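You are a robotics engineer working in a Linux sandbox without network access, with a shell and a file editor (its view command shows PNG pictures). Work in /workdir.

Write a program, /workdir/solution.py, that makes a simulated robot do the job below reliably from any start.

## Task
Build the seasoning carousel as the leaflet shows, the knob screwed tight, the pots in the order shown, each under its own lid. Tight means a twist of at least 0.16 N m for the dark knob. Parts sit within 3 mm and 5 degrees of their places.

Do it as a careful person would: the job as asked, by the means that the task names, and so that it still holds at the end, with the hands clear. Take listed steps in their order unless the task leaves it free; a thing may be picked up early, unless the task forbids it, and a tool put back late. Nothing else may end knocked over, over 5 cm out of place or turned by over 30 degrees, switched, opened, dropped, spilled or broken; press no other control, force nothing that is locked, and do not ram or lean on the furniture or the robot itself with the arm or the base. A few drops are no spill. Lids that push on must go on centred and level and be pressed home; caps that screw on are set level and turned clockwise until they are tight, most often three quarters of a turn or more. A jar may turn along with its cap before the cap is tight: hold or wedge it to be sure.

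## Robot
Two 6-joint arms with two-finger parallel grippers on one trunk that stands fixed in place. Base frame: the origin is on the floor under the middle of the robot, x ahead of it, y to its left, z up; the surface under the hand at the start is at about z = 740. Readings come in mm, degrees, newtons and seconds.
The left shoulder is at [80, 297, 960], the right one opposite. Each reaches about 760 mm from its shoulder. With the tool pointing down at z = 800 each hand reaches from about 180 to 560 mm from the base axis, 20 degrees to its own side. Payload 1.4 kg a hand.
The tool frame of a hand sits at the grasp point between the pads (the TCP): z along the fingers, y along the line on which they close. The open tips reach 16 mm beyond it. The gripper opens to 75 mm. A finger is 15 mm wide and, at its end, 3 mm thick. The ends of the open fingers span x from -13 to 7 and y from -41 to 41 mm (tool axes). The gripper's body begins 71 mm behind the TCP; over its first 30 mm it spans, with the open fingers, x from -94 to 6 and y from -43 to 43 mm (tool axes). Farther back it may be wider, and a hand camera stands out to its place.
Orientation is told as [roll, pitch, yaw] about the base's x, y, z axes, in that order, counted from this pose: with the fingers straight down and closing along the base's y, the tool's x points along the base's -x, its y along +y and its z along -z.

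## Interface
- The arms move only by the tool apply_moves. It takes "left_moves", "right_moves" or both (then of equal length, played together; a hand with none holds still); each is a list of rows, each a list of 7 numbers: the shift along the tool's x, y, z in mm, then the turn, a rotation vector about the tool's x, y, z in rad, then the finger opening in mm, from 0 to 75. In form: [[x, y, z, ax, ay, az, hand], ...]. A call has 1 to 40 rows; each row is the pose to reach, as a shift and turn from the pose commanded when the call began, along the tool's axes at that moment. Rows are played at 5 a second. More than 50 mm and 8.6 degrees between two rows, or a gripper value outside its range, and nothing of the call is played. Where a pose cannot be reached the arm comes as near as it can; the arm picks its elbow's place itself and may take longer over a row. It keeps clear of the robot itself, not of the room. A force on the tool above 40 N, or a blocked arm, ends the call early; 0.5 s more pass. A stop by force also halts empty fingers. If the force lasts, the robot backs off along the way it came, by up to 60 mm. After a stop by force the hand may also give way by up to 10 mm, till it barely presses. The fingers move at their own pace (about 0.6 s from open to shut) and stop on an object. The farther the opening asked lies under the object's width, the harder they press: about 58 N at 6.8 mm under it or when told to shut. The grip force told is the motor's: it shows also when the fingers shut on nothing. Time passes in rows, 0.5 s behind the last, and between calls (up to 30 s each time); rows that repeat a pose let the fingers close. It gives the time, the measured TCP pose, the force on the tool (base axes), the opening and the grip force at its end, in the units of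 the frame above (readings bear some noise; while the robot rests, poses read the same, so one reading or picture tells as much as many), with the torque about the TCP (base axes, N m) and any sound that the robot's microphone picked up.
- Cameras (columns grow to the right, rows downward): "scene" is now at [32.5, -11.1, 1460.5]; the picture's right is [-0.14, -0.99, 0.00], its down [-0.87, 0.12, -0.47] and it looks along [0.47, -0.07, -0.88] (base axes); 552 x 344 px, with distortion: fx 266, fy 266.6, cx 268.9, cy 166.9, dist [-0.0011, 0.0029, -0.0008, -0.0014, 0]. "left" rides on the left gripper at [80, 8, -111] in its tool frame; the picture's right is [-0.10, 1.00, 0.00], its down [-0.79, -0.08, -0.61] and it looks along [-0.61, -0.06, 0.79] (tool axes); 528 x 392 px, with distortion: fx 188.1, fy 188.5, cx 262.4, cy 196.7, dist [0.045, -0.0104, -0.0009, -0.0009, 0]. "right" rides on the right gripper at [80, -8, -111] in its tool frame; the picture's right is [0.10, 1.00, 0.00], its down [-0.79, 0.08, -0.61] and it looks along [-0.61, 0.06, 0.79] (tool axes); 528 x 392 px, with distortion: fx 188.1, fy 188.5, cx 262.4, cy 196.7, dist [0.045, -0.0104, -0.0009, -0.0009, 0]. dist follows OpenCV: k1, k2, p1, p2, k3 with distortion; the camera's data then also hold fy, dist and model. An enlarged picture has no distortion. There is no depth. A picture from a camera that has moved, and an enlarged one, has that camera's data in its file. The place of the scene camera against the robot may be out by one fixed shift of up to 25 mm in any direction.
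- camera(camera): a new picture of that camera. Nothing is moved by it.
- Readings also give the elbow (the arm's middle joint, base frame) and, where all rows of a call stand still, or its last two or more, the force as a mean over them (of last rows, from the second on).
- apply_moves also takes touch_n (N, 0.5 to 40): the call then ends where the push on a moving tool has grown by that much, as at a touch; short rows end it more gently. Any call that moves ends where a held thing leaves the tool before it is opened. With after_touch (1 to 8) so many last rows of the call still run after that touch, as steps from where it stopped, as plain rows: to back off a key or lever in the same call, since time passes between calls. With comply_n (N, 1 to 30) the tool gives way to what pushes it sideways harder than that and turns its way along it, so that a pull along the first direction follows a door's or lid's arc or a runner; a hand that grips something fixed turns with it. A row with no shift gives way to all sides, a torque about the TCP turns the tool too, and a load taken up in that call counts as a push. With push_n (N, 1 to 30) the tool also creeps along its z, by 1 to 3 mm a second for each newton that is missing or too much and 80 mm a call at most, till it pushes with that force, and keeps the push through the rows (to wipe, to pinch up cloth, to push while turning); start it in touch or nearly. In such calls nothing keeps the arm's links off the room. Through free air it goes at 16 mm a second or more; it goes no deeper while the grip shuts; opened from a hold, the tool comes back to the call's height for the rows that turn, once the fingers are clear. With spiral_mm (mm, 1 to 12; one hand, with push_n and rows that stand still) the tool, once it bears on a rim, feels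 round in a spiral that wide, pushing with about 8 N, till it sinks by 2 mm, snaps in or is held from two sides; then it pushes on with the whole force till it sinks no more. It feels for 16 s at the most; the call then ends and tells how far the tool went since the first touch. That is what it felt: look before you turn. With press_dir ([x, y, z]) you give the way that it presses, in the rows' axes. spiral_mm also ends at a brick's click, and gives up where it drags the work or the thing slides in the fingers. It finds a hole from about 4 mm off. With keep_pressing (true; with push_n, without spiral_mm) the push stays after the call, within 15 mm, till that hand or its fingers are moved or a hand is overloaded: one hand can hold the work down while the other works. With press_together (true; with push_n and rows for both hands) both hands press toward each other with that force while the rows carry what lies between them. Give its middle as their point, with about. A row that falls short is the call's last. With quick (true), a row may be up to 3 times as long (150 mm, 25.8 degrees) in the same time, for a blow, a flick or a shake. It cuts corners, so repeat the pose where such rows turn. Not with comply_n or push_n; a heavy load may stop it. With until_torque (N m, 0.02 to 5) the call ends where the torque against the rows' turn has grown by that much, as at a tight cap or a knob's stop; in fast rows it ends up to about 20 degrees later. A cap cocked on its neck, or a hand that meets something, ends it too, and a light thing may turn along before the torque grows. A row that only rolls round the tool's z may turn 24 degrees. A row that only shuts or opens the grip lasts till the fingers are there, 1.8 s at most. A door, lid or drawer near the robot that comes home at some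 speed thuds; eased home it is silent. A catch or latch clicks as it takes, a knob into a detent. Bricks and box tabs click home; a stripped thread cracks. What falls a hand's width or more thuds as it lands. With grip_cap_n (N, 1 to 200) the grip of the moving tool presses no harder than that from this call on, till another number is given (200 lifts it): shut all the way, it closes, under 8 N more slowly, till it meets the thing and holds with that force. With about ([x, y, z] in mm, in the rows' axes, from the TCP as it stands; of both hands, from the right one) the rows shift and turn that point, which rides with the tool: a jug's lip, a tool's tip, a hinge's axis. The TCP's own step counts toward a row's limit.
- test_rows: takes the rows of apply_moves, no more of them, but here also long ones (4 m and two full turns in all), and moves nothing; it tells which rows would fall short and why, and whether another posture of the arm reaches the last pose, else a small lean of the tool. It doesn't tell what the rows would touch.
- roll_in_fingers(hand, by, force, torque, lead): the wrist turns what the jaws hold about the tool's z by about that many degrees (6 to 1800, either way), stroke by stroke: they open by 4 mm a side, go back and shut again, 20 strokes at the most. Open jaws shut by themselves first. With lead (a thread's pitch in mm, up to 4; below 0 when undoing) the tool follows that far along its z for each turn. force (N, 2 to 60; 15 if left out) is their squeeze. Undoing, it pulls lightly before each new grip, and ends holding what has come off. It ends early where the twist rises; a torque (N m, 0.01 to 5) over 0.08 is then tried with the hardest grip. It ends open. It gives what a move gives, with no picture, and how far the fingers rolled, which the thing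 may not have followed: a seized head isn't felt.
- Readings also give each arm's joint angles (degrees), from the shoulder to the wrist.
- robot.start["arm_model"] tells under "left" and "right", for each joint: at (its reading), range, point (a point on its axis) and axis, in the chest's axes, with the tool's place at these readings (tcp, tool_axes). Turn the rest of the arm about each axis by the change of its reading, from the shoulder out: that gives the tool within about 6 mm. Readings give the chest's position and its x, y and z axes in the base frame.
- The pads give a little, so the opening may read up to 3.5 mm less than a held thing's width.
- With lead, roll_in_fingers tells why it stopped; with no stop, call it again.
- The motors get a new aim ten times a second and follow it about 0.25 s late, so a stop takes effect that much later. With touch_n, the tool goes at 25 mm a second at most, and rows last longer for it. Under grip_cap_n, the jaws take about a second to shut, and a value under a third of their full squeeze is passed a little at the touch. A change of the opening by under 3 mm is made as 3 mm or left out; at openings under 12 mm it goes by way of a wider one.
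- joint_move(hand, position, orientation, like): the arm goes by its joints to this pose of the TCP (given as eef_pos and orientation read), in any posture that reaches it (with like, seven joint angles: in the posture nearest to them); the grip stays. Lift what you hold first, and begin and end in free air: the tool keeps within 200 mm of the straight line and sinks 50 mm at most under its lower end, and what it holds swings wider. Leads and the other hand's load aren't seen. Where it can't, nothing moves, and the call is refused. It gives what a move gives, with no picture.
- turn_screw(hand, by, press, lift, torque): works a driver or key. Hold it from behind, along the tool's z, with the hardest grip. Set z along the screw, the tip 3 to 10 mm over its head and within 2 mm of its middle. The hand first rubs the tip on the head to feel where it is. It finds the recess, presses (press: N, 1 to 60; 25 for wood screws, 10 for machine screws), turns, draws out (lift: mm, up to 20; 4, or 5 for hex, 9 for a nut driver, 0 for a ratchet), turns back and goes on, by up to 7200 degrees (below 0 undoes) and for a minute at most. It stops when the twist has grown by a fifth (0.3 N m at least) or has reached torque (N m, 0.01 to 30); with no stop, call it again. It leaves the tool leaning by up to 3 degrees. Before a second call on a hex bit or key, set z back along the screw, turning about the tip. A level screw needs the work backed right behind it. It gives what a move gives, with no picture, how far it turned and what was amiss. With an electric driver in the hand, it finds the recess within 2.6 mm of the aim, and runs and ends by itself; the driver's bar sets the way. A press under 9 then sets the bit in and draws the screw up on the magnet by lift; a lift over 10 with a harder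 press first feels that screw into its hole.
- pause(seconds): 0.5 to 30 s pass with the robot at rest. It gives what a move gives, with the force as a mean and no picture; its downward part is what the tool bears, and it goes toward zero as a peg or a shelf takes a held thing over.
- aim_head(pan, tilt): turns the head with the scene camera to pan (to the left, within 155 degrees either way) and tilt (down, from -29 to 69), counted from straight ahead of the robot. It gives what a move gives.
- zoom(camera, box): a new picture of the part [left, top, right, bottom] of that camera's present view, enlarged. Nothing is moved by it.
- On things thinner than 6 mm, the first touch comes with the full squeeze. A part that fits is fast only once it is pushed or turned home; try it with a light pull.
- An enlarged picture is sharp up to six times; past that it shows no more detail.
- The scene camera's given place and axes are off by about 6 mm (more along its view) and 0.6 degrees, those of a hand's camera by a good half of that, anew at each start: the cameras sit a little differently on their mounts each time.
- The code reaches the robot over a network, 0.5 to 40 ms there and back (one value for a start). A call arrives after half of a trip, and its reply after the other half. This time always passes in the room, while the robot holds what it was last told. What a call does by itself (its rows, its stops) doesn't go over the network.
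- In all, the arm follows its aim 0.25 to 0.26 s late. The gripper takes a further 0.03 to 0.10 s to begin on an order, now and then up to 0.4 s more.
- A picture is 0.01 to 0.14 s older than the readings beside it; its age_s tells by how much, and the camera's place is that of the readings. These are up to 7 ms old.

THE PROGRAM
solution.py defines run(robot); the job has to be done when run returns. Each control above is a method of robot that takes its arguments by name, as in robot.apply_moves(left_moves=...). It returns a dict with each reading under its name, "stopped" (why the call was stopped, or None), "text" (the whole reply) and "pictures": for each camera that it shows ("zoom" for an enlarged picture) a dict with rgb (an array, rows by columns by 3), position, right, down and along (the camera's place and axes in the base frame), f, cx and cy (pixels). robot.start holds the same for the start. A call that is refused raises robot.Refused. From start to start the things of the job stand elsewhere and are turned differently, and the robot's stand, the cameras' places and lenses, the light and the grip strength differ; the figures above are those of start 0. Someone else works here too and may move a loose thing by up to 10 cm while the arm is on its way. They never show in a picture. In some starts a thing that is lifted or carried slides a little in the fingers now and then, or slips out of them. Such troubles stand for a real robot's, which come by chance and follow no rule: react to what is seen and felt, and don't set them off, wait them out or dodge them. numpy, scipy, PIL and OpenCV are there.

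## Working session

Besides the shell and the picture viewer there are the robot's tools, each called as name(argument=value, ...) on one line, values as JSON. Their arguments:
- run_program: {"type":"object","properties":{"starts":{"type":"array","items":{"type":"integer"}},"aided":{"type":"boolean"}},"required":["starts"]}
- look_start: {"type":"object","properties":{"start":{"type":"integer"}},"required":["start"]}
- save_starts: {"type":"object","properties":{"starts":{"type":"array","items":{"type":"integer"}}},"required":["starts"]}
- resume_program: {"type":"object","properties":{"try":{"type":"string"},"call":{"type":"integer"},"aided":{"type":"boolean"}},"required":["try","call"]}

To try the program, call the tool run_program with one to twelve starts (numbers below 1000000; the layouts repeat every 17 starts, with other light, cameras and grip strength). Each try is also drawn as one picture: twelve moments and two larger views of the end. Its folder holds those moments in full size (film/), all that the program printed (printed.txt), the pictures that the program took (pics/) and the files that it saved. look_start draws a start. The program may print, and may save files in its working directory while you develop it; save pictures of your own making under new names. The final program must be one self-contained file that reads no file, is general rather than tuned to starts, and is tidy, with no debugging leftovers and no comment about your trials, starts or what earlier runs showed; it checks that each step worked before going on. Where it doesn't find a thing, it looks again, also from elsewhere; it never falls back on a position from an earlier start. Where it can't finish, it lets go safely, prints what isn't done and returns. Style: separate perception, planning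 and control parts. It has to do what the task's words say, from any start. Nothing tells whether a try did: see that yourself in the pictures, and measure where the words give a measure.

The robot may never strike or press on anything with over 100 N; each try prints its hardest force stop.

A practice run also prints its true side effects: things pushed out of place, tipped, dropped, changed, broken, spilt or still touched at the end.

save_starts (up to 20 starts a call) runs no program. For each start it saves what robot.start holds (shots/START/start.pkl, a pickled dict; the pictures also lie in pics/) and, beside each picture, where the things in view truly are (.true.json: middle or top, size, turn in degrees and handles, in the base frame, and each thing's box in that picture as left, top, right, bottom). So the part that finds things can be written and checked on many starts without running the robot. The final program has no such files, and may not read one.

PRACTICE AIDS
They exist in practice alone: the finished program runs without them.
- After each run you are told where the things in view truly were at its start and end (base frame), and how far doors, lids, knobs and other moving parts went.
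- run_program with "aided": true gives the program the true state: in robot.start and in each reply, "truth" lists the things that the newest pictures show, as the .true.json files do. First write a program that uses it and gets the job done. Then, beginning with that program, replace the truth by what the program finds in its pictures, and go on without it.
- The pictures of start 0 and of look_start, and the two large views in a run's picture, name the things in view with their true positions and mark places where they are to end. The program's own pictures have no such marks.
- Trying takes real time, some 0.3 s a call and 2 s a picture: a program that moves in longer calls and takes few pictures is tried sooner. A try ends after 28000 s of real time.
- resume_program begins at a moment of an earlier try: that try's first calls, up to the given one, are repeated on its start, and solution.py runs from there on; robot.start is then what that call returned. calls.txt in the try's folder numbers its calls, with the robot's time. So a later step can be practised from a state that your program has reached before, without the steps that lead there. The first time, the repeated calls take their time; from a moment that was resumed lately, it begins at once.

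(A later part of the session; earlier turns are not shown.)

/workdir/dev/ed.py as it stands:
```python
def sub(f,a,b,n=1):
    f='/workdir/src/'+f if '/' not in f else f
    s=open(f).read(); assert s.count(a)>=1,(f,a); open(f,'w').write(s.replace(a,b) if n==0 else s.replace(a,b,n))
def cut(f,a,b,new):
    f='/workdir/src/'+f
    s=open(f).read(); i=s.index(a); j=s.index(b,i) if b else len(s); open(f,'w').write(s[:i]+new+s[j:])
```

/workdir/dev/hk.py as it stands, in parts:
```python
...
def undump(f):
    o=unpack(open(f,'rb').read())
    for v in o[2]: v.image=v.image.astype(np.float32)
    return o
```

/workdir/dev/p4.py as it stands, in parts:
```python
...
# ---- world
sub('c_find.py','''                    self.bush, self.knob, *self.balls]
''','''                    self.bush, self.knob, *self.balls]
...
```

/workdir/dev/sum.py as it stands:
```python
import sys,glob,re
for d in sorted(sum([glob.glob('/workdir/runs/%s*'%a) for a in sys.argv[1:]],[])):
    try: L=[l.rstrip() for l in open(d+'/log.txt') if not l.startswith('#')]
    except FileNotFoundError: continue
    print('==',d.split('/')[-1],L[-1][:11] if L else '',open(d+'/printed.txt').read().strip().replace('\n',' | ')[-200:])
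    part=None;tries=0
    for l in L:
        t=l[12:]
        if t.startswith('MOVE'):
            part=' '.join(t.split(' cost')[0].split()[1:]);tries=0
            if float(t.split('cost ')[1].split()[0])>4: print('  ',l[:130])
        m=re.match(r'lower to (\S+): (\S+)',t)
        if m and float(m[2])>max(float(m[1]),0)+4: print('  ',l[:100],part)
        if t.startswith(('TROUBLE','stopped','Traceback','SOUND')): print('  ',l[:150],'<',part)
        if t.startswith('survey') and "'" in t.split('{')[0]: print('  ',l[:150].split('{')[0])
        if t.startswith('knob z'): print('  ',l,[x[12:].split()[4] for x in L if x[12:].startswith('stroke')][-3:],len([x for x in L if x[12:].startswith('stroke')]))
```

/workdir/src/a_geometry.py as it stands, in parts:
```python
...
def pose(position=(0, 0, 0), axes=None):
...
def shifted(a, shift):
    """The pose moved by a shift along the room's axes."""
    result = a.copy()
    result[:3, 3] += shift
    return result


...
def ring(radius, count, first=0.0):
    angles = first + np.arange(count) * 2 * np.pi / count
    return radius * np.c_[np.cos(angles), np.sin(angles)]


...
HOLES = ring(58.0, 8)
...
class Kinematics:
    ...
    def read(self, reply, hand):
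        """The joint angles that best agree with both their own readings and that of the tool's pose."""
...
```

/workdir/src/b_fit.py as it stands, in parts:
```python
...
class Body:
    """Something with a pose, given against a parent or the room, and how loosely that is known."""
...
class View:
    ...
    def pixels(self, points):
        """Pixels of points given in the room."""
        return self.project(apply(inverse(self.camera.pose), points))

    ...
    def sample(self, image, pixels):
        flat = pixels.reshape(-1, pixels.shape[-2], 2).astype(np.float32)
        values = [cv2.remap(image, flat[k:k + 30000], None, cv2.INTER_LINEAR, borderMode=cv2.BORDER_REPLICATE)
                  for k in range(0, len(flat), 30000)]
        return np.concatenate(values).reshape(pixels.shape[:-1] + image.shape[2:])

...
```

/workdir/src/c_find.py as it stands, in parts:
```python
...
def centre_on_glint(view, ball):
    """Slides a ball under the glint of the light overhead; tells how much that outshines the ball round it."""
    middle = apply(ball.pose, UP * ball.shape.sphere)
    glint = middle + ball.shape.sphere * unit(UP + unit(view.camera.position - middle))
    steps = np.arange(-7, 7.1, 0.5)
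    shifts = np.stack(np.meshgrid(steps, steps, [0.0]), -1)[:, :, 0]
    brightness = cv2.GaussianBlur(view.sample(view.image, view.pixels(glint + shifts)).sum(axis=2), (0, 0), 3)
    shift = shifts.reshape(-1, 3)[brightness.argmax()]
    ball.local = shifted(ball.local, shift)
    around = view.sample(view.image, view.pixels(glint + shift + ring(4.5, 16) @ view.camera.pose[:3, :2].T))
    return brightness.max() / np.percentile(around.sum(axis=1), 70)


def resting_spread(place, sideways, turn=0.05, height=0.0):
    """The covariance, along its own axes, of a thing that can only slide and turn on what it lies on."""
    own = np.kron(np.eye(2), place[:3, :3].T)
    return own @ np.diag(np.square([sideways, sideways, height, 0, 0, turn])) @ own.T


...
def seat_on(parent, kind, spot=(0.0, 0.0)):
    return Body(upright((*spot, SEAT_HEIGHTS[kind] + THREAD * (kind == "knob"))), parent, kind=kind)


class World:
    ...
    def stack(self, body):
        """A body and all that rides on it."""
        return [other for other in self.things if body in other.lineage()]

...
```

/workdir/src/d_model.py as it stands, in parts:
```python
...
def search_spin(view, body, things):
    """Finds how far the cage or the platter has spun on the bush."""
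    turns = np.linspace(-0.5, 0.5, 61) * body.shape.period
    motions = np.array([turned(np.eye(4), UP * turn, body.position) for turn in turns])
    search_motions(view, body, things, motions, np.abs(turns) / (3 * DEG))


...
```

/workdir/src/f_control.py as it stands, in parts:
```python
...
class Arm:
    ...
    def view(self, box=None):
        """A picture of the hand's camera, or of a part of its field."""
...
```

run_program(starts=[50,75,51,52,53,54])

```text
start 50: the program ran to its end; ended at 1020 s after 662 calls; force stops 0; side effects: none; picture: runs/031_start50/film.png
truly, at the start (base frame, mm): brass bush middle [275.0, 605.0, 766.0], turned -66.0 degrees; ball cage middle [705.0, 424.0, 752.0], turned 96.0 degrees; steel ball middle [332.0, 281.0, 750.0], turned 57.0 degrees; steel ball middle [558.0, 408.0, 750.0], turned -16.0 degrees; steel ball middle [358.0, 339.0, 750.0], turned 70.0 degrees; steel ball middle [486.0, 347.0, 750.0], turned 14.0 degrees; steel ball middle [337.0, 131.0, 750.0], turned 154.0 degrees; steel ball middle [778.0, 243.0, 750.0], turned -45.0 degrees; steel ball middle [386.0, 158.0, 750.0], turned 180.0 degrees; gold platter middle [691.0, 67.0, 756.0], turned -91.0 degrees; red pot middle [322.0, -153.0, 761.0], turned -121.0 degrees; red lid middle [635.0, -97.0, 754.0], turned 32.0 degrees; green pot middle [389.0, 22.0, 761.0], turned -4.0 degrees; green lid middle [671.0, 232.0, 754.0], turned -165.0 degrees; blue pot middle [519.0, -188.0, 761.0], turned 94.0 degrees; blue lid middle [481.0, 45.0, 754.0], turned 1.0 degrees
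truly, at the end (base frame, mm): gold platter middle [505.0, 199.0, 788.0], turned -92.0 degrees; red pot middle [551.0, 151.0, 799.0], turned -85.0 degrees; red lid middle [551.0, 151.0, 827.0], turned 41.0 degrees; green pot middle [554.0, 245.0, 799.0], turned 24.0 degrees; green lid middle [555.0, 245.0, 827.0], turned -143.0 degrees; blue pot middle [460.0, 248.0, 799.0], turned 133.0 degrees; blue lid middle [461.0, 248.0, 827.0], turned 21.0 degrees; yellow pot middle [458.0, 154.0, 799.0], turned -46.0 degrees; yellow lid middle [457.0, 155.0, 827.0], turned 146.0 degrees; dark knob middle [505.0, 200.0, 824.0], turned -122.0 degrees; ball rack middle [465.0, 485.0, 745.0], turned -90.0 degrees
The carousel is built.
calls 662 pics 208 cpu 156

start 75: the program ran to its end; ended at 635 s after 424 calls; force stops 0; side effects: none; picture: runs/031_start75/film.png
truly, at the start (base frame, mm): brass bush middle [272.0, -105.0, 766.0], turned 92.0 degrees; ball cage middle [699.0, 86.0, 752.0], turned 174.0 degrees; steel ball middle [610.0, 205.0, 750.0], turned -132.0 degrees; steel ball middle [481.0, 216.0, 750.0], turned -163.0 degrees; steel ball middle [646.0, -255.0, 750.0], turned -178.0 degrees; steel ball middle [305.0, 173.0, 750.0], turned 164.0 degrees; steel ball middle [303.0, 32.0, 750.0], turned 149.0 degrees; steel ball middle [403.0, -65.0, 750.0], turned 153.0 degrees; steel ball middle [353.0, 235.0, 750.0], turned 60.0 degrees; steel ball middle [332.0, 81.0, 750.0], turned -8.0 degrees; gold platter middle [639.0, -432.0, 756.0], turned 172.0 degrees; red pot middle [550.0, -615.0, 761.0], turned 52.0 degrees; red lid middle [638.0, -58.0, 754.0], turned -36.0 degrees; green pot middle [319.0, -169.0, 761.0], turned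 36.0 degrees; green lid middle [733.0, -142.0, 754.0], turned -71.0 degrees; blue pot middle [382.0, -338.0, 761.0], turned -54.0 degrees
truly, at the end (base frame, mm): brass bush middle [505.0, -201.0, 778.0], turned 44.0 degrees; ball cage middle [504.0, -202.0, 768.0], turned 136.0 degrees; steel ball middle [464.0, -243.0, 762.0], turned -170.0 degrees; steel ball middle [546.0, -241.0, 762.0], turned 166.0 degrees; steel ball middle [506.0, -260.0, 762.0], turned -173.0 degrees; steel ball middle [462.0, -161.0, 762.0], turned 126.0 degrees; steel ball middle [503.0, -144.0, 762.0], turned 114.0 degrees; steel ball middle [562.0, -201.0, 762.0], turned 136.0 degrees; steel ball middle [544.0, -159.0, 762.0], turned -1.0 degrees; steel ball middle [446.0, -203.0, 762.0], turned -52.0 degrees; gold platter middle [639.0, -432.0, 756.0], turned 172.0 degrees; red pot middle [550.0, -615.0, 761.0], turned 52.0 degrees; red lid middle [638.0, -58.0, 754.0], turned -36.0 degrees; green pot middle [319.0, -169.0, 761.0], turned 36.0 degrees; green lid middle [733.0, -142.0, 754.0], turned -71.0 degrees; blue pot middle [382.0, -338.0, 761.0], turned -54.0 degrees
Gave up: the ball 7 isn't to be seen. Not done: ball 7, ball 8, platter, knob, green pot, red pot, blue pot, yellow pot, green lid, red lid, blue lid, yellow lid, tightening the knob.
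calls 424 pics 165 cpu 125

start 51: the program ran to its end; ended at 1159 s after 782 calls; force stops 0; side effects: none; picture: runs/031_start51/film.png
truly, at the start (base frame, mm): brass bush middle [649.0, 313.0, 766.0], turned 97.0 degrees; ball cage middle [687.0, 116.0, 752.0], turned -175.0 degrees; steel ball middle [270.0, 158.0, 750.0], turned -161.0 degrees; steel ball middle [683.0, 376.0, 750.0], turned -155.0 degrees; steel ball middle [584.0, 346.0, 750.0], turned 148.0 degrees; steel ball middle [468.0, 199.0, 750.0], turned 146.0 degrees; steel ball middle [268.0, 98.0, 750.0], turned 15.0 degrees; steel ball middle [355.0, 279.0, 750.0], turned -37.0 degrees; steel ball middle [706.0, 235.0, 750.0], turned -61.0 degrees; steel ball middle [369.0, 353.0, 750.0], turned 160.0 degrees; gold platter middle [690.0, -117.0, 756.0], turned -91.0 degrees; red pot middle [680.0, -305.0, 761.0], turned 14.0 degrees; red lid middle [328.0, 87.0, 754.0], turned -171.0 degrees; green pot middle [346.0, -323.0, 761.0], turned 180.0 degrees; green lid middle [296.0, -18.0, 754.0], turned -50.0 degrees; blue pot middle [414.0, -396.0, 761.0], turned 59.0 degrees
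truly, at the end (base frame, mm): gold platter middle [505.0, 50.0, 788.0], turned -95.0 degrees; red pot middle [548.0, -1.0, 799.0], turned 51.0 degrees; red lid middle [548.0, -2.0, 827.0], turned 160.0 degrees; green pot middle [556.0, 92.0, 799.0], turned 171.0 degrees; green lid middle [557.0, 91.0, 827.0], turned -10.0 degrees; blue pot middle [464.0, 101.0, 799.0], turned 124.0 degrees; blue lid middle [464.0, 100.0, 827.0], turned 10.0 degrees; yellow pot middle [455.0, 9.0, 799.0], turned -83.0 degrees; yellow lid middle [454.0, 8.0, 827.0], turned -127.0 degrees; dark knob middle [505.0, 50.0, 824.0], turned 120.0 degrees
The carousel is built.
calls 782 pics 240 cpu 158

start 52: the program ran to its end; ended at 1109 s after 679 calls; force stops 0; side effects: none; picture: runs/031_start52/film.png
truly, at the start (base frame, mm): brass bush middle [489.0, 136.0, 766.0], turned 113.0 degrees; ball cage middle [674.0, 195.0, 752.0], turned -92.0 degrees; steel ball middle [373.0, 156.0, 750.0], turned -81.0 degrees; steel ball middle [343.0, 293.0, 750.0], turned -86.0 degrees; steel ball middle [424.0, 152.0, 750.0], turned -87.0 degrees; steel ball middle [341.0, 96.0, 750.0], turned -18.0 degrees; steel ball middle [419.0, 112.0, 750.0], turned 52.0 degrees; steel ball middle [374.0, 35.0, 750.0], turned 83.0 degrees; steel ball middle [488.0, 469.0, 750.0], turned 171.0 degrees; gold platter middle [685.0, -150.0, 756.0], turned -90.0 degrees; red pot middle [311.0, -58.0, 761.0], turned -131.0 degrees; red lid middle [697.0, 29.0, 754.0], turned -44.0 degrees; green pot middle [421.0, -132.0, 761.0], turned -13.0 degrees; green lid middle [518.0, -314.0, 754.0], turned 170.0 degrees; blue pot middle [450.0, -266.0, 761.0], turned -4.0 degrees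; blue lid middle [497.0, -173.0, 754.0], turned -151.0 degrees
truly, at the end (base frame, mm): gold platter middle [505.0, -1.0, 788.0], turned -95.0 degrees; red pot middle [548.0, -51.0, 799.0], turned -147.0 degrees; red lid middle [549.0, -51.0, 827.0], turned -26.0 degrees; green pot middle [556.0, 43.0, 799.0], turned -1.0 degrees; green lid middle [556.0, 43.0, 827.0], turned -162.0 degrees; blue pot middle [463.0, 50.0, 799.0], turned 35.0 degrees; blue lid middle [463.0, 49.0, 827.0], turned -120.0 degrees; yellow pot middle [455.0, -43.0, 799.0], turned 25.0 degrees; yellow lid middle [455.0, -42.0, 827.0], turned 33.0 degrees; dark knob middle [505.0, 0.0, 824.0], turned -107.0 degrees
The carousel is built.
calls 679 pics 206 cpu 151

start 53: the program ran to its end; ended at 1093 s after 720 calls; force stops 0; side effects: none; picture: runs/031_start53/film.png
truly, at the start (base frame, mm): brass bush middle [392.0, 20.0, 766.0], turned 109.0 degrees; ball cage middle [687.0, 155.0, 752.0], turned 18.0 degrees; steel ball middle [352.0, 83.0, 750.0], turned -128.0 degrees; steel ball middle [358.0, 231.0, 750.0], turned -20.0 degrees; steel ball middle [457.0, 107.0, 750.0], turned 94.0 degrees; steel ball middle [548.0, 117.0, 750.0], turned 70.0 degrees; steel ball middle [401.0, 229.0, 750.0], turned 18.0 degrees; steel ball middle [449.0, 415.0, 750.0], turned 44.0 degrees; steel ball middle [481.0, 348.0, 750.0], turned 88.0 degrees; steel ball middle [614.0, 295.0, 750.0], turned -29.0 degrees; gold platter middle [740.0, -167.0, 756.0], turned -89.0 degrees; red pot middle [600.0, -344.0, 761.0], turned -26.0 degrees; red lid middle [425.0, -205.0, 754.0], turned 74.0 degrees; green pot middle [698.0, -484.0, 761.0], turned 169.0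 degrees; green lid middle [546.0, -542.0, 754.0], turned -152.0 degrees; blue pot middle [340.0, -307.0, 761.0], turned 3.0 degrees
truly, at the end (base frame, mm): brass bush middle [556.0, -50.0, 778.0], turned 87.0 degrees; gold platter middle [556.0, -50.0, 788.0], turned -93.0 degrees; red pot middle [601.0, -98.0, 799.0], turned 20.0 degrees; red lid middle [602.0, -98.0, 827.0], turned 82.0 degrees; green pot middle [605.0, -6.0, 799.0], turned -144.0 degrees; green lid middle [606.0, -5.0, 827.0], turned -95.0 degrees; blue pot middle [512.0, -2.0, 799.0], turned 8.0 degrees; blue lid middle [512.0, -2.0, 827.0], turned -25.0 degrees; yellow pot middle [508.0, -94.0, 799.0], turned 170.0 degrees; yellow lid middle [508.0, -95.0, 827.0], turned 85.0 degrees; dark knob middle [555.0, -50.0, 824.0], turned -150.0 degrees
The carousel is built.
calls 720 pics 214 cpu 143

start 54: the program ran to its end; ended at 1063 s after 674 calls; force stops 0; side effects: none; picture: runs/031_start54/film.png
truly, at the start (base frame, mm): brass bush middle [634.0, 84.0, 766.0], turned 19.0 degrees; ball cage middle [685.0, -40.0, 752.0], turned 3.0 degrees; steel ball middle [403.0, 343.0, 750.0], turned -145.0 degrees; steel ball middle [605.0, 200.0, 750.0], turned -113.0 degrees; steel ball middle [357.0, 223.0, 750.0], turned 147.0 degrees; steel ball middle [702.0, 95.0, 750.0], turned 48.0 degrees; steel ball middle [305.0, 297.0, 750.0], turned -1.0 degrees; steel ball middle [421.0, 52.0, 750.0], turned -52.0 degrees; steel ball middle [550.0, 124.0, 750.0], turned -58.0 degrees; steel ball middle [473.0, 50.0, 750.0], turned 60.0 degrees; gold platter middle [685.0, -250.0, 756.0], turned -90.0 degrees; red pot middle [606.0, -408.0, 761.0], turned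 88.0 degrees; red lid middle [334.0, -81.0, 754.0], turned -50.0 degrees; green pot middle [538.0, -452.0, 761.0], turned -79.0 degrees; green lid middle [363.0, -302.0, 754.0], turned 14.0 degrees; blue pot middle [742.0, -451.0, 761.0], turned 55.0 degrees
truly, at the end (base frame, mm): brass bush middle [505.0, -100.0, 778.0], turned -1.0 degrees; gold platter middle [505.0, -100.0, 788.0], turned -92.0 degrees; red pot middle [550.0, -149.0, 799.0], turned 95.0 degrees; red lid middle [551.0, -148.0, 827.0], turned -71.0 degrees; green pot middle [554.0, -54.0, 799.0], turned -31.0 degrees; green lid middle [555.0, -54.0, 827.0], turned 2.0 degrees; blue pot middle [460.0, -51.0, 799.0], turned 102.0 degrees; blue lid middle [460.0, -50.0, 827.0], turned 131.0 degrees; yellow pot middle [457.0, -144.0, 799.0], turned 147.0 degrees; yellow lid middle [457.0, -144.0, 827.0], turned 148.0 degrees; dark knob middle [505.0, -100.0, 824.0], turned -62.0 degrees
The carousel is built.
calls 674 pics 226 cpu 188
```

```bash
cd /workdir; python dev/sum.py 031 | cut -c1-150; grep -n 'hole\|base 0' runs/031_start75/log.txt | tail -22 | cut -c1-80 | paste - - - ; ls runs/031_start75/d_* | tail -22 | tr '\n' ' '
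```

```text
== 031_start50  662 1019.5 The carousel is built. | calls 662 pics 208 cpu 156
    230  337.4 MOVE ball 8 left cost 7.0 17/46 -20/18 [773.83 249.59 740.  ] -> [467.34 250.39 751.92]
    448  754.4 knob z 0.6 2 ['0.47', '0.51', '0.40'] 19
== 031_start51  782 1159.0 The carousel is built. | calls 782 pics 240 cpu 158
     60  111.6 lower to -2.0: 5.1 [ 1.65 -1.72] [2.3, -0.2, 3.1] bush left
    504  795.8 knob z -0.5 2 ['0.30', '0.51', '0.48'] 26
    523  828.3 lower to -2.0: 8.6 [3.6  3.39] [-2.0, -1.8, 4.3] green pot right
    628  959.3 lower to -2.0: 10.1 [ 7.5  -3.78] [4.9, -2.3, 0.4] green lid left
    637  971.4 lower to -2.0: 9.5 [ 7.98 -4.03] [5.3, -2.8, 1.2] green lid left
    646  982.9 lower to -2.0: 9.4 [ 7.81 -3.2 ] [5.3, -2.1, 0.4] green lid left
    655  994.6 lower to -2.0: 9.3 [ 7.56 -3.68] [6.0, -2.7, 0.0] green lid left
    655  994.6 TROUBLE the green lid doesn't go in < green lid left
== 031_start52  679 1108.8 The carousel is built. | calls 679 pics 206 cpu 151
     53  105.7 lower to 48.0: 52.7 [ 0.59 -1.2 ] [0.3, 1.0, 2.7] bush left
    465  818.5 knob z 0.6 2 ['0.50', '0.50', '0.44'] 23
== 031_start53  720 1093.1 The carousel is built. | calls 720 pics 214 cpu 143
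     57  106.2 lower to 12.0: 16.9 [-0.43  2.01] [0.8, -0.3, 2.6] bush right
    281  415.6 MOVE platter right cost 4.4 30/57 31/57 [ 742.9 -183.9  740. ] -> [559.36 -64.59 771.63]
    507  834.5 knob z -0.6 2 ['0.43', '0.42', '0.54'] 25
== 031_start54  674 1063.0 The carousel is built. | calls 674 pics 226 cpu 188
    471  811.6 knob z -0.8 2 ['0.33', '0.56', '0.51'] 21
== 031_start75  424  634.4  ball 7 isn't to be seen. Not done: ball 7, ball 8, platter, knob, green pot, red pot, blue pot, yellow pot, green lid, red
     86  150.5 TROUBLE the left arm was held up on its way < cage left
    107  168.9 MOVE cage left cost 4.8 -20/54 -50/54 [696.19  86.26 740.  ] -> [ 515.83 -202.62  756.67]
    301  461.0 survey, lost ['ball 6', 'ball 7', 'ball 8'] missing ['ball 6', 'ball 7', 'ball 8']
    342  519.0 survey, lost ['ball 7', 'ball 8'] missing ['ball 7', 'ball 8']
    383  576.3 survey, lost ['ball 7', 'ball 8'] missing ['ball 7', 'ball 8']
    424  634.4 survey, lost ['ball 7', 'ball 8'] missing ['ball 7', 'ball 8']
    424  634.4 TROUBLE the ball 7 isn't to be seen < ball 7 left
384:#   342  519.0 hole 1.7 1.1	385:#   342  519.0 hole 1.8 0.0	386:#   342  519.0 hole 1.7 0.5
387:#   342  519.0 hole 1.7 1.1	410:#   383  576.3 base 0.81 [ 515.8  -202.63  739.64]	412:#   383  576.3 hole 1.7 0.7
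413:#   383  576.3 hole 1.0 9.9	414:#   383  576.3 hole 1.6 0.7	415:#   383  576.3 hole 1.0 8.6
416:#   383  576.3 hole 1.8 1.1	417:#   383  576.3 hole 1.8 0.0	418:#   383  576.3 hole 1.7 0.5
419:#   383  576.3 hole 1.7 1.1	441:#   424  634.4 base 0.82 [ 515.79 -202.63  739.64]	443:#   424  634.4 hole 1.7 0.7
444:#   424  634.4 hole 1.0 9.9	445:#   424  634.4 hole 1.6 0.7	446:#   424  634.4 hole 1.0 8.6
447:#   424  634.4 hole 1.7 1.1	448:#   424  634.4 hole 1.8 0.0	449:#   424  634.4 hole 1.6 0.5
450:#   424  634.4 hole 1.7 1.1		
runs/031_start75/d_0345.bin runs/031_start75/d_0348.bin runs/031_start75/d_0351.bin runs/031_start75/d_0353.bin runs/031_start75/d_0355.bin runs/031_start75/d_0359.bin runs/031_start75/d_0363.bin runs/031_start75/d_0366.bin runs/031_start75/d_0369.bin runs/031_start75/d_0372.bin runs/031_start75/d_0383.bin runs/031_start75/d_0386.bin runs/031_start75/d_0389.bin runs/031_start75/d_0392.bin runs/031_start75/d_0394.bin runs/031_start75/d_0396.bin runs/031_start75/d_0400.bin runs/031_start75/d_0404.bin runs/031_start75/d_0407.bin runs/031_start75/d_0410.bin runs/031_start75/d_0413.bin runs/031_start75/d_0424.bin 
```

```bash
cd /workdir; cat dev/hk.py dev/crop.py; grep 'hole' runs/031_start75/log.txt | head -16 | cut -c1-80 | paste - - - - ; cat > dev/t52.py <<'E'
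from hk import *
ims=[]
for run,n in (('031_start75',301),('031_start75',424)):
    job,arm,views,loose=undump(f'/workdir/runs/{run}/d_{n:04d}.bin');v=views[0];w=job.world
    c=v.pixels(w.cage.position).astype(int);im=v.image[c[1]-100:c[1]+100,c[0]-110:c[0]+110].astype(np.uint8)[...,::-1]
    ims.append(cv2.resize(im,None,fx=3,fy=3,interpolation=cv2.INTER_CUBIC))
cv2.imwrite('/workdir/pics/a.png',np.hstack(ims))
E
cd dev; python t52.py
```

```text
from tools import *
import types
exec(open('/workdir/dev/hooks.py').read().split('_run=run')[0])
class R0: t=0
DEV.robot=R0();DEV.log=sys.stdout
def undump(f):
    o=unpack(open(f,'rb').read())
    for v in o[2]: v.image=v.image.astype(np.float32)
    return o
from hk import *
# crop.py RUN name call[:viewindex]...
run,name=sys.argv[1:3];ims=[]
for a in sys.argv[3:]:
    c,*k=a.split(':');job,arm,views,loose=undump('runs/%s/d_%04d.bin'%(run,int(c)));w=job.world
    if arm: fit=Fit(views,w.things,{arm.tool:arm.model.spread(arm.joints),**loose},reaches=(12,9,6,4,3,2,2))
    v=views[int(k[0]) if k else 0];b=[b for b in w.things if b.name==name][0]
    mid=apply(b.pose,UP*b.shape.height/2);r=(max(b.shape.radius,b.shape.height/2)+14)/v.mm_per_pixel(mid);p=v.pixels(mid);s=200/r
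    M=np.array([[s,0,200-s*p[0]],[0,s,200-s*p[1]]])
    im=cv2.warpAffine((255*(v.image/255.)**.6).astype(np.uint8)[...,::-1],M,(400,400),flags=cv2.INTER_CUBIC);ims.append(im.copy())
    for o in w.things:
        P,_=visible_outline(v,o,w.things,2.5)
        for x,y in v.pixels(P)@M[:,:2].T+M[:,2]: cv2.circle(im,(int(x*16),int(y*16)),20,(255,0,255) if o is b else (255,255,0),-1,cv2.LINE_AA,4)
    cv2.putText(im,a,(5,18),0,.6,(0,255,255),2);ims.append(im)
mosaic(ims,4,'pics/a.png')
#   150  233.7 hole 0.9 9.9	#   150  233.7 hole 0.9 9.9	#   150  233.7 hole 0.9 9.9	#   150  233.7 hole 0.9 9.9
#   150  233.7 hole 0.9 9.9	#   150  233.7 hole 0.9 9.9	#   150  233.7 hole 0.9 9.9	#   150  233.7 hole 1.0 9.9
#   301  461.0 hole 1.7 0.7	#   301  461.0 hole 1.0 9.9	#   301  461.0 hole 0.9 9.9	#   301  461.0 hole 1.0 8.6
#   301  461.0 hole 1.7 1.1	#   301  461.0 hole 1.8 0.0	#   301  461.0 hole 1.7 0.5	#   301  461.0 hole 1.7 1.1
```

View /workdir/pics/a.png

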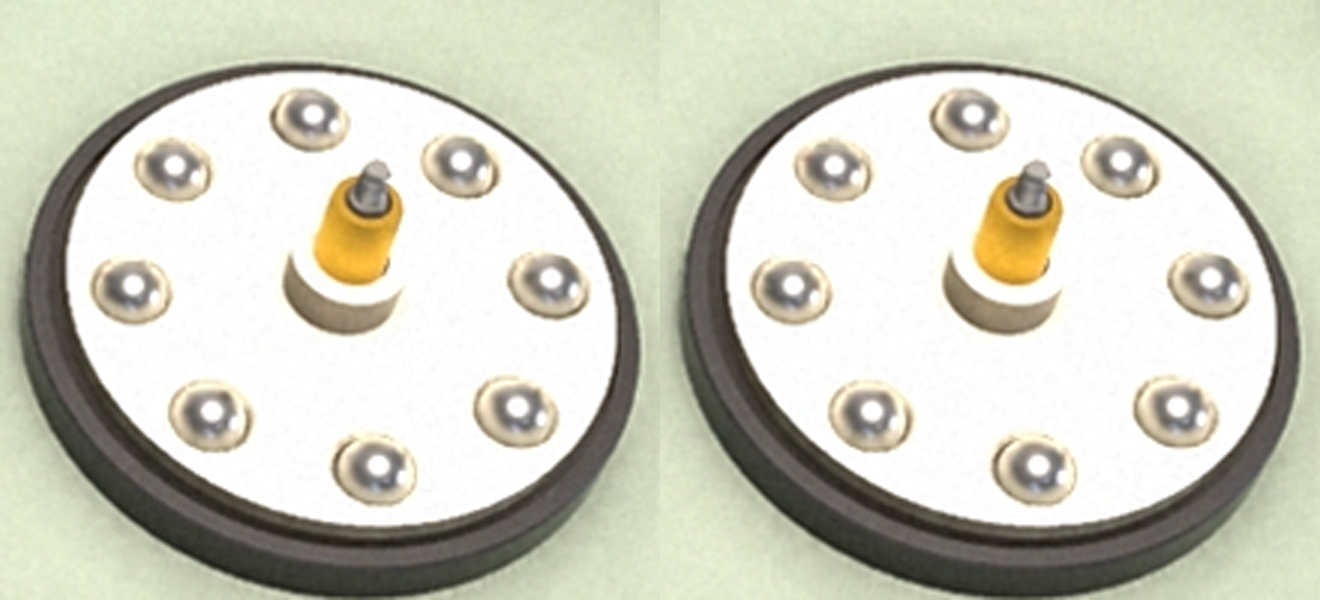

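```bash
cd /workdir/dev; cat > p6.py <<'E'
from ed import *
cut('c_find.py','''    steps = np.arange(-7, 7.1, 0.5)''','''def resting_spread''','''    steps = np.arange(-7, 7.1, 0.5)
    shifts = np.stack(np.meshgrid(steps, steps, [0.0]), -1)[:, :, 0]
    spots = glint + shifts[:, :, None] + np.vstack([(0, 0), ring(4.5, 16)]) @ view.camera.pose[:3, :2].T
    brightness = view.sample(view.image, view.pixels(spots)).sum(axis=-1) + 10
    shine = cv2.GaussianBlur(brightness[..., 0], (0, 0), 2) / np.percentile(brightness[..., 1:], 70, axis=-1)
    shine = cv2.GaussianBlur(shine, (0, 0), 2)
    ball.local = shifted(ball.local, shifts.reshape(-1, 3)[shine.argmax()])
    return shine.max()


''')
E
cat > t53.py <<'E'
from hk import *
import re
exec(open('/workdir/src_bak_1600/c_find.py').read().split('def centre_on_glint')[1].split('def resting_spread')[0].join(['def old','']))
for d in sorted(glob.glob('/workdir/runs/02[036]_*')+glob.glob('/workdir/runs/031_*')):
    L=[l for l in open(d+'/log.txt') if 'survey' in l[:24]];calls=[int(l.split()[0]) for l in L]
    full=[];empty=[];tab=[];tabo=[];dist=[]
    for c in calls[:6]:
        try: job,arm,views,loose=undump(f'{d}/d_{c:04d}.bin')
        except Exception as e: continue
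        if arm: continue
        w=job.world;v=views[0]
        if w.platter.parent: break
        if c<20:
            for b in w.balls:
                if b.local is not None:
                    t=Body(b.local.copy(),kind='ball');tab.append(centre_on_glint(v,t));dist.append(np.linalg.norm(t.position-b.position));tabo.append(old(v,Body(b.local.copy(),kind='ball')))
        if w.cage.parent is w.base:
            n=sum(b.parent is w.cage for b in w.balls)
            search_spin(v,w.cage,w.things)
            for h in HOLES:
                s,t=seat_on(w.cage,'ball',h),seat_on(w.cage,'ball',h);g=centre_on_glint(v,t)
                (full if n>4 else empty).append((g,np.linalg.norm(t.position-s.position)))
    f=lambda x:'%.2f..%.2f d%.1f'%(np.min(x,0)[0],np.max(x,0)[0],np.max(x,0)[1]) if x else '-'
    print(d[-11:],'full',f(full),'| empty',f(empty),'| table',('%.2f..%.2f old %.2f d%.1f'%(min(tab),max(tab),min(tabo),max(dist))) if tab else '',flush=True)
E
python p6.py; OMP_NUM_THREADS=1 python t53.py 2>&1 | grep -v searched
```

```text
020_start34 full 2.44..2.54 d1.1 | empty 1.00..1.02 d8.1 | table 2.51..2.64 old 2.49 d1.8
020_start35 full 2.43..2.60 d1.4 | empty 0.99..1.02 d7.8 | table 2.47..2.71 old 2.54 d1.8
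020_start36 full - | empty - | table 2.28..2.58 old 2.29 d1.1
020_start37 full 0.98..2.58 d7.3 | empty 1.00..1.02 d7.8 | table 2.38..2.53 old 2.44 d1.6
020_start38 full 2.42..2.73 d7.3 | empty 0.99..1.01 d7.8 | table 2.43..2.63 old 2.47 d1.8
020_start39 full 0.99..2.59 d7.2 | empty 0.98..1.01 d7.3 | table 2.40..2.72 old 2.47 d1.4
023_start40 full 1.92..2.04 d1.1 | empty 1.00..1.01 d7.8 | table 1.88..2.08 old 1.96 d1.1
023_start41 full 1.97..2.07 d2.5 | empty 0.98..1.01 d8.9 | table 1.88..2.10 old 1.90 d1.6
023_start42 full 2.43..2.56 d3.4 | empty 1.00..1.02 d7.8 | table 2.51..2.62 old 2.61 d1.1
023_start43 full 2.45..2.66 d1.6 | empty 0.98..1.00 d7.4 | table 2.56..2.65 old 2.59 d1.4
026_start44 full 1.95..2.06 d2.7 | empty 0.99..1.01 d7.8 | table 1.80..2.10 old 1.89 d1.5
026_start45 full 2.28..2.40 d1.0 | empty 0.98..1.00 d7.4 | table 2.38..2.54 old 2.37 d2.5
026_start46 full 2.40..2.56 d2.5 | empty 0.98..1.01 d7.4 | table 2.53..2.70 old 2.65 d1.4
026_start47 full 2.30..2.39 d2.1 | empty 0.99..1.01 d8.3 | table 2.36..2.65 old 2.45 d1.4
026_start48 full 2.08..2.20 d1.4 | empty 0.99..1.03 d7.3 | table 2.00..2.25 old 2.16 d1.4
026_start58 full - | empty - | table 1.67..2.02 old 1.67 d1.6
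031_start50 full 2.39..2.50 d1.1 | empty 1.01..1.03 d7.6 | table 2.29..2.59 old 2.38 d2.1
031_start51 full 2.52..2.70 d4.6 | empty 1.01..1.03 d7.4 | table 2.63..2.72 old 2.68 d1.8
031_start52 full 2.51..2.66 d2.7 | empty 0.98..1.00 d8.1 | table 2.44..2.68 old 2.55 d1.8
031_start53 full 2.35..2.54 d2.2 | empty 0.96..1.03 d7.4 | table 2.32..2.61 old 2.41 d1.4
031_start54 full 2.30..2.42 d1.5 | empty 1.00..1.03 d7.4 | table 2.24..2.45 old 2.33 d1.5
031_start75 full 1.52..1.59 d1.6 | empty 0.98..1.01 d8.1 | table 1.48..1.68 old 1.55 d1.5
```

```bash
cd /workdir; cat > dev/lg.sh <<'E'
#!/bin/bash
# lg.sh RUN from to [all]
awk -v a=$2 -v b=$3 -v all=$4 '{n=($1=="#")?$2:$1; if(n>=a&&n<=b&&(all||$1!="#")) print}' /workdir/runs/$1/log.txt | cut -c1-${W:-200}
E
chmod +x dev/lg.sh; dev/lg.sh 031_start75 76 125 1 | grep -v 'watch\|checkp'; echo; dev/lg.sh 031_start50 230 250
```

```text
#    76  130.3 follow left 9 miss [-0.04  0.68 -0.85  0.12 -0.03 -0.06] sides [ 0.9  1.  -1.   1.  -1.   1. ] lead [ 0.05  2.06 -1.66  0.8  -0.52  0.4 ] F [0.5, -0.1, 1.8]
  77  130.3 look 0.76 275 |  2.22 [ 1.21 -0.1  -1.68  0.04  0.02  0.08] | cage 0.81 [ 0.77 -1.33 -0.   -0.   -0.   -0.23]
#    78  132.9 follow left 9 miss [ 0.02 -1.24  1.08 -1.29  0.31 -0.03] sides [ 0.72  1.   -1.    1.   -1.   -1.  ] lead [ 0.06  0.26  0.21 -0.59 -0.26 -0.33] F [-2.4, 0.7, 1.0]
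#    79  134.8 follow left 7 miss [ 0.02 -0.51  0.3  -0.13  0.09  0.07] sides [ 0.78 -1.    0.84 -1.    1.   -1.  ] lead [ 0.07 -1.75  0.51 -0.72  0.53 -0.26] F [-0.1, 0.0, -0.9]
#    80  136.8 follow left 7 miss [ 0.02  0.21  1.74 -0.8   0.03 -0.  ] sides [ 0.84 -1.    1.   -1.    1.   -0.86] lead [ 0.09 -1.12  2.04 -1.4   0.55 -0.27] F [1.6, 0.3, -0.2]
#    81  138.9 follow left 8 miss [-0.05  1.41 -1.9   1.17 -0.19  0.03] sides [ 0.87 -0.87  1.   -1.    1.   -0.88] lead [ 0.04  0.29 -1.56  0.5   0.36 -0.24] F [-10.7, 3.6, 0.7]
#    82  140.9 follow left 7 miss [ 0.   -0.96  1.28 -0.89 -0.1  -0.07] sides [ 0.71  1.   -1.    0.76  0.72  1.  ] lead [ 0.03  0.45  0.43 -0.39  0.26  0.33] F [2.3, -0.8, 0.0]
#    83  142.8 follow left 7 miss [-0.    0.63 -1.59  0.96  0.02  0.1 ] sides [ 0.71 -1.    1.   -0.7   0.52  1.  ] lead [ 0.03 -0.71 -1.29  0.57  0.27  0.46] F [-1.4, -0.1, -1.7]
  83  142.8 grasp off [-1.11  0.38 -1.23]
  84  144.5 width 30.1 58.9 [-1.22  0.57 -1.09]
  86  150.5 TROUBLE the left arm was held up on its way
#    87  154.7 follow left 18 miss [ 0.41 -0.52  0.29 -0.14 -0.12  0.03] sides [-1.  1.  1. -1. -1.  1.] lead [-0.11  0.4   0.26 -1.67 -0.64  0.43] F [-0.5, -0.4, 0.7]
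  88  154.7 searched cage 0.55 0.46 2.0
  88  154.7 look 0.72 239 |  0.91 [ 1.06 -0.77 -0.06  0.03  0.   -0.02] | cage 0.68 [ 1.69 -4.25 -5.45  1.08  0.61  1.71]
  88  154.7 align 24 [ 4.83  3.21 -9.7 ] tilt 1.6
#    89  156.4 follow left 4 miss [ 0.09 -0.54  0.7  -0.81  0.21 -0.16] sides [-0.75 -1.    1.   -1.   -1.   -1.  ] lead [-0.02 -2.38  0.73 -2.42 -0.4  -0.46] F [7.5, -2.4, -3.6]
  90  156.4 look 0.69 243 |  0.86 [ 0.36  0.51  0.02 -0.09  0.03  0.02] | cage 0.69 [ 0.42  0.4  -0.4   0.06 -0.    0.2 ]
  90  156.4 align 13 [-1.11  1.15 -3.9 ] tilt 0.7
#    91  158.1 follow left 4 miss [-0.03  0.73 -0.66  0.38  0.07 -0.15] sides [-0.57 -1.    1.   -1.   -1.   -1.  ] lead [-0.1  -1.57 -0.49 -1.42 -0.46 -0.55] F [8.1, -2.7, -2.5]
#    92  159.5 follow left 4 miss [-0.04  0.21 -0.01 -0.22  0.01  0.1 ] sides [-0.73  1.   -1.   -1.   -0.91 -1.  ] lead [-0.14  0.85 -1.11 -1.93 -0.44 -0.45] F [-6.9, 1.5, 1.5]
  92  159.5 lower to -2.0: -0.4 [-0.02 -0.98] [-6.9, 1.5, 1.5]
#    95  162.9 follow left 5 miss [-0.01  0.26 -0.14  0.19  0.02  0.1 ] sides [-0.49 -1.    1.    1.   -0.7  -0.58] lead [-0.05 -1.26  0.18  0.75 -0.29 -0.19] F [4.8, -1.6, -2.1]
  96  162.9 look 0.79 316 |  1.25 [-1.03  0.42  0.42  0.01  0.01 -0.04] | cage 0.86 [-0.38 -0.64  0.   -0.   -0.   -0.5 ]
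#    97  168.9 follow left 25 miss [ 0.22  0.2  -0.02  0.24  0.29 -0.36] sides [-1.  1. -1.  1. -1.  1.] lead [ 0.04  0.66 -0.8   0.71 -0.17 -0.02] F [-0.2, -3.9, -2.9]
#   107  168.9 base 0.92 [ 515.82 -202.71  739.67]
 107  168.9 loose green pot 0.59
 107  168.9 survey, lost [] missing []
 107  168.9 MOVE cage left cost 4.8 -20/54 -50/54 [696.19  86.26 740.  ] -> [ 515.83 -202.62  756.67]
#   108  178.1 follow left 29 miss [-0.32 -0.1   0.97  0.15 -0.09 -0.1 ] sides [ 1.  1. -1. -1. -1.  1.] lead [ 0.1   1.18  0.14 -0.45 -0.33  0.05] F [-1.3, 0.7, 1.8]
 109  178.1 look 0.86 325 |  0.90 [-0.32  1.08 -0.4  -0.06 -0.01  0.02] | cage 0.89 [ 0.8   1.48  0.   -0.    0.   -0.06]
#   110  180.5 follow left 8 miss [ 0.04  0.02 -0.86  0.7  -0.13  0.29] sides [ 0.72  1.    0.53 -1.    1.    1.  ] lead [ 0.13  1.27 -0.75  0.15  0.54  0.35] F [-1.5, 1.0, 2.4]
#   111  182.5 follow left 7 miss [-0.05 -0.64  0.71 -0.42 -0.17  0.55] sides [ 0.94  1.   -1.   -0.15  0.92  1.  ] lead [ 0.07  0.63 -0.02 -0.27  0.37  0.74] F [-7.2, 2.1, 1.1]
#   112  184.4 follow left 7 miss [-0.01 -0.27  0.04  0.2  -0.04  0.15] sides [ 0.62 -1.    1.   -1.    0.54  1.  ] lead [ 0.06 -1.66  0.46 -0.19  0.32  0.53] F [5.6, -2.0, -3.9]
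 113  184.4 look 0.79 282 |  0.89 [ 0.53  0.53  0.09  0.01  0.05 -0.04] | cage 0.81 [ 0.08  0.76  0.   -0.   -0.   -0.  ]
#   114  186.6 follow left 7 miss [ 0.01  0.62  0.46 -0.36 -0.16 -0.22] sides [ 0.45 -1.    1.   -1.    0.34  1.  ] lead [ 0.05 -0.97  0.88 -0.71  0.11  0.32] F [7.0, -1.7, -0.8]
#   115  188.6 follow left 7 miss [-0.04  0.02 -0.94  0.38 -0.08 -0.06] sides [ 0.5   1.    1.   -1.   -0.02  1.  ] lead [ 0.    1.23 -0.06 -0.04  0.03  0.36] F [-0.8, 0.8, 3.1]
#   116  190.5 follow left 7 miss [ 0.06 -0.47 -0.4   0.03  0.05  0.15] sides [ 0.23  1.   -1.    1.   -0.2  -1.  ] lead [ 0.05  0.75 -1.    0.94  0.08 -0.24] F [-6.2, 1.0, 0.4]
#   117  192.5 follow left 7 miss [-0.03 -0.4   0.43 -0.85  0.02 -0.26] sides [ 0.51  0.71 -1.    1.   -0.1   1.  ] lead [ 0.02  0.34 -0.22  0.07  0.1   0.16] F [-3.1, 1.3, 1.0]
#   118  194.4 follow left 7 miss [-0.02 -0.34  0.21 -0.29 -0.09  0.08] sides [ 0.33  1.   -0.3  -1.   -0.05 -1.  ] lead [ 0.    0.79 -0.01 -0.69  0.01 -0.26] F [-3.6, 0.6, 2.7]
#   119  196.2 follow left 6 miss [ 0.04 -0.1   0.19 -0.53  0.01  0.01] sides [ 0.2   0.78  0.08 -1.   -0.25 -0.87] lead [ 0.03  0.69  0.19 -0.96  0.01 -0.25] F [-4.3, 1.5, 0.6]
#   120  197.9 follow left 6 miss [ 0.08  0.06 -0.12  0.01  0.08 -0.02] sides [ 0.38  0.7   0.43 -1.   -0.25  1.  ] lead [ 0.11  0.74  0.07 -0.49  0.09  0.33] F [-3.6, 1.6, 2.1]
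#   121  199.9 follow left 7 miss [-0.12 -0.05  0.02  0.42 -0.22 -0.13] sides [ 0.81  0.74  0.22 -1.   -1.   -1.  ] lead [-0.02  0.7   0.09 -0.08 -0.55 -0.44] F [-4.2, 1.3, 2.2]
 121  199.9 grasp off [ 1.4  -1.56 -1.74]
 122  201.6 width 30.4 58.9 [ 0.86 -1.76 -1.59]
#   123  206.4 follow left 21 miss [ 0.18 -0.86  1.08 -0.68  0.22  0.  ] sides [ 1.  1.  1. -1. -1. -1.] lead [ 0.32 -0.23  1.3  -2.09 -0.28 -0.35] F [-1.1, 1.6, -0.5]
 125  206.4 look 0.83 951 |  2.49 [ 1.09 -0.81  2.91  0.07  0.15  0.17] | cage 0.82 [ 0.29 -2.31 -3.21  0.16 -0.01 -0.54]
 125  206.4 align 24 [ 1.7  -0.71 -7.33] tilt 0.5

 230  337.4 MOVE ball 8 left cost 7.0 17/46 -20/18 [773.83 249.59 740.  ] -> [467.34 250.39 751.92]
 232  344.4 look 0.75 152 |  3.50 [ 3.5  -1.09 -2.26  0.14  0.14  0.2 ] | ball 8 0.56 [ 0.08  0.02  0.   -0.    0.    0.  ]
 236  350.9 look 0.68 141 |  3.53 [ 1.93  0.53 -2.1   0.08  0.03  0.05] | ball 8 0.59 [-0.01 -0.44 -0.    0.   -0.    0.  ]
 239  356.9 grasp off [1.1  0.64 0.71]
 240  358.7 width 18.2 41.8 [1.21 0.4  0.47]
 242  363.7 look 0.83 551 |  1.14 [ 0.01 -0.02 -0.37  0.04 -0.06 -0.13] | ball 8 0.17 [-0.22 -0.17  0.2  -0.1  -0.09  0.05] | cage 0.87 [-0.04 -0.13 -0.03 -0.02 -0.01 -0.4 ]
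 242  363.7 align 24 [ 4.05 -0.64  1.7 ] tilt 32.1
 244  365.6 look 0.86 531 |  0.72 [-0.02 -0.3   0.11  0.04 -0.02 -0.03] | ball 8 0.25 [ 0.16 -0.31 -0.33 -0.04 -0.03 -0.01] | cage 0.89 [-0.03 -0.08 -0.05 -0.01 -0.01  0.24]
 244  365.6 align 13 [-1.14  0.35 -0.95] tilt 32.9
 249  372.3 release at [ 1.33 -0.67 -1.06]
```

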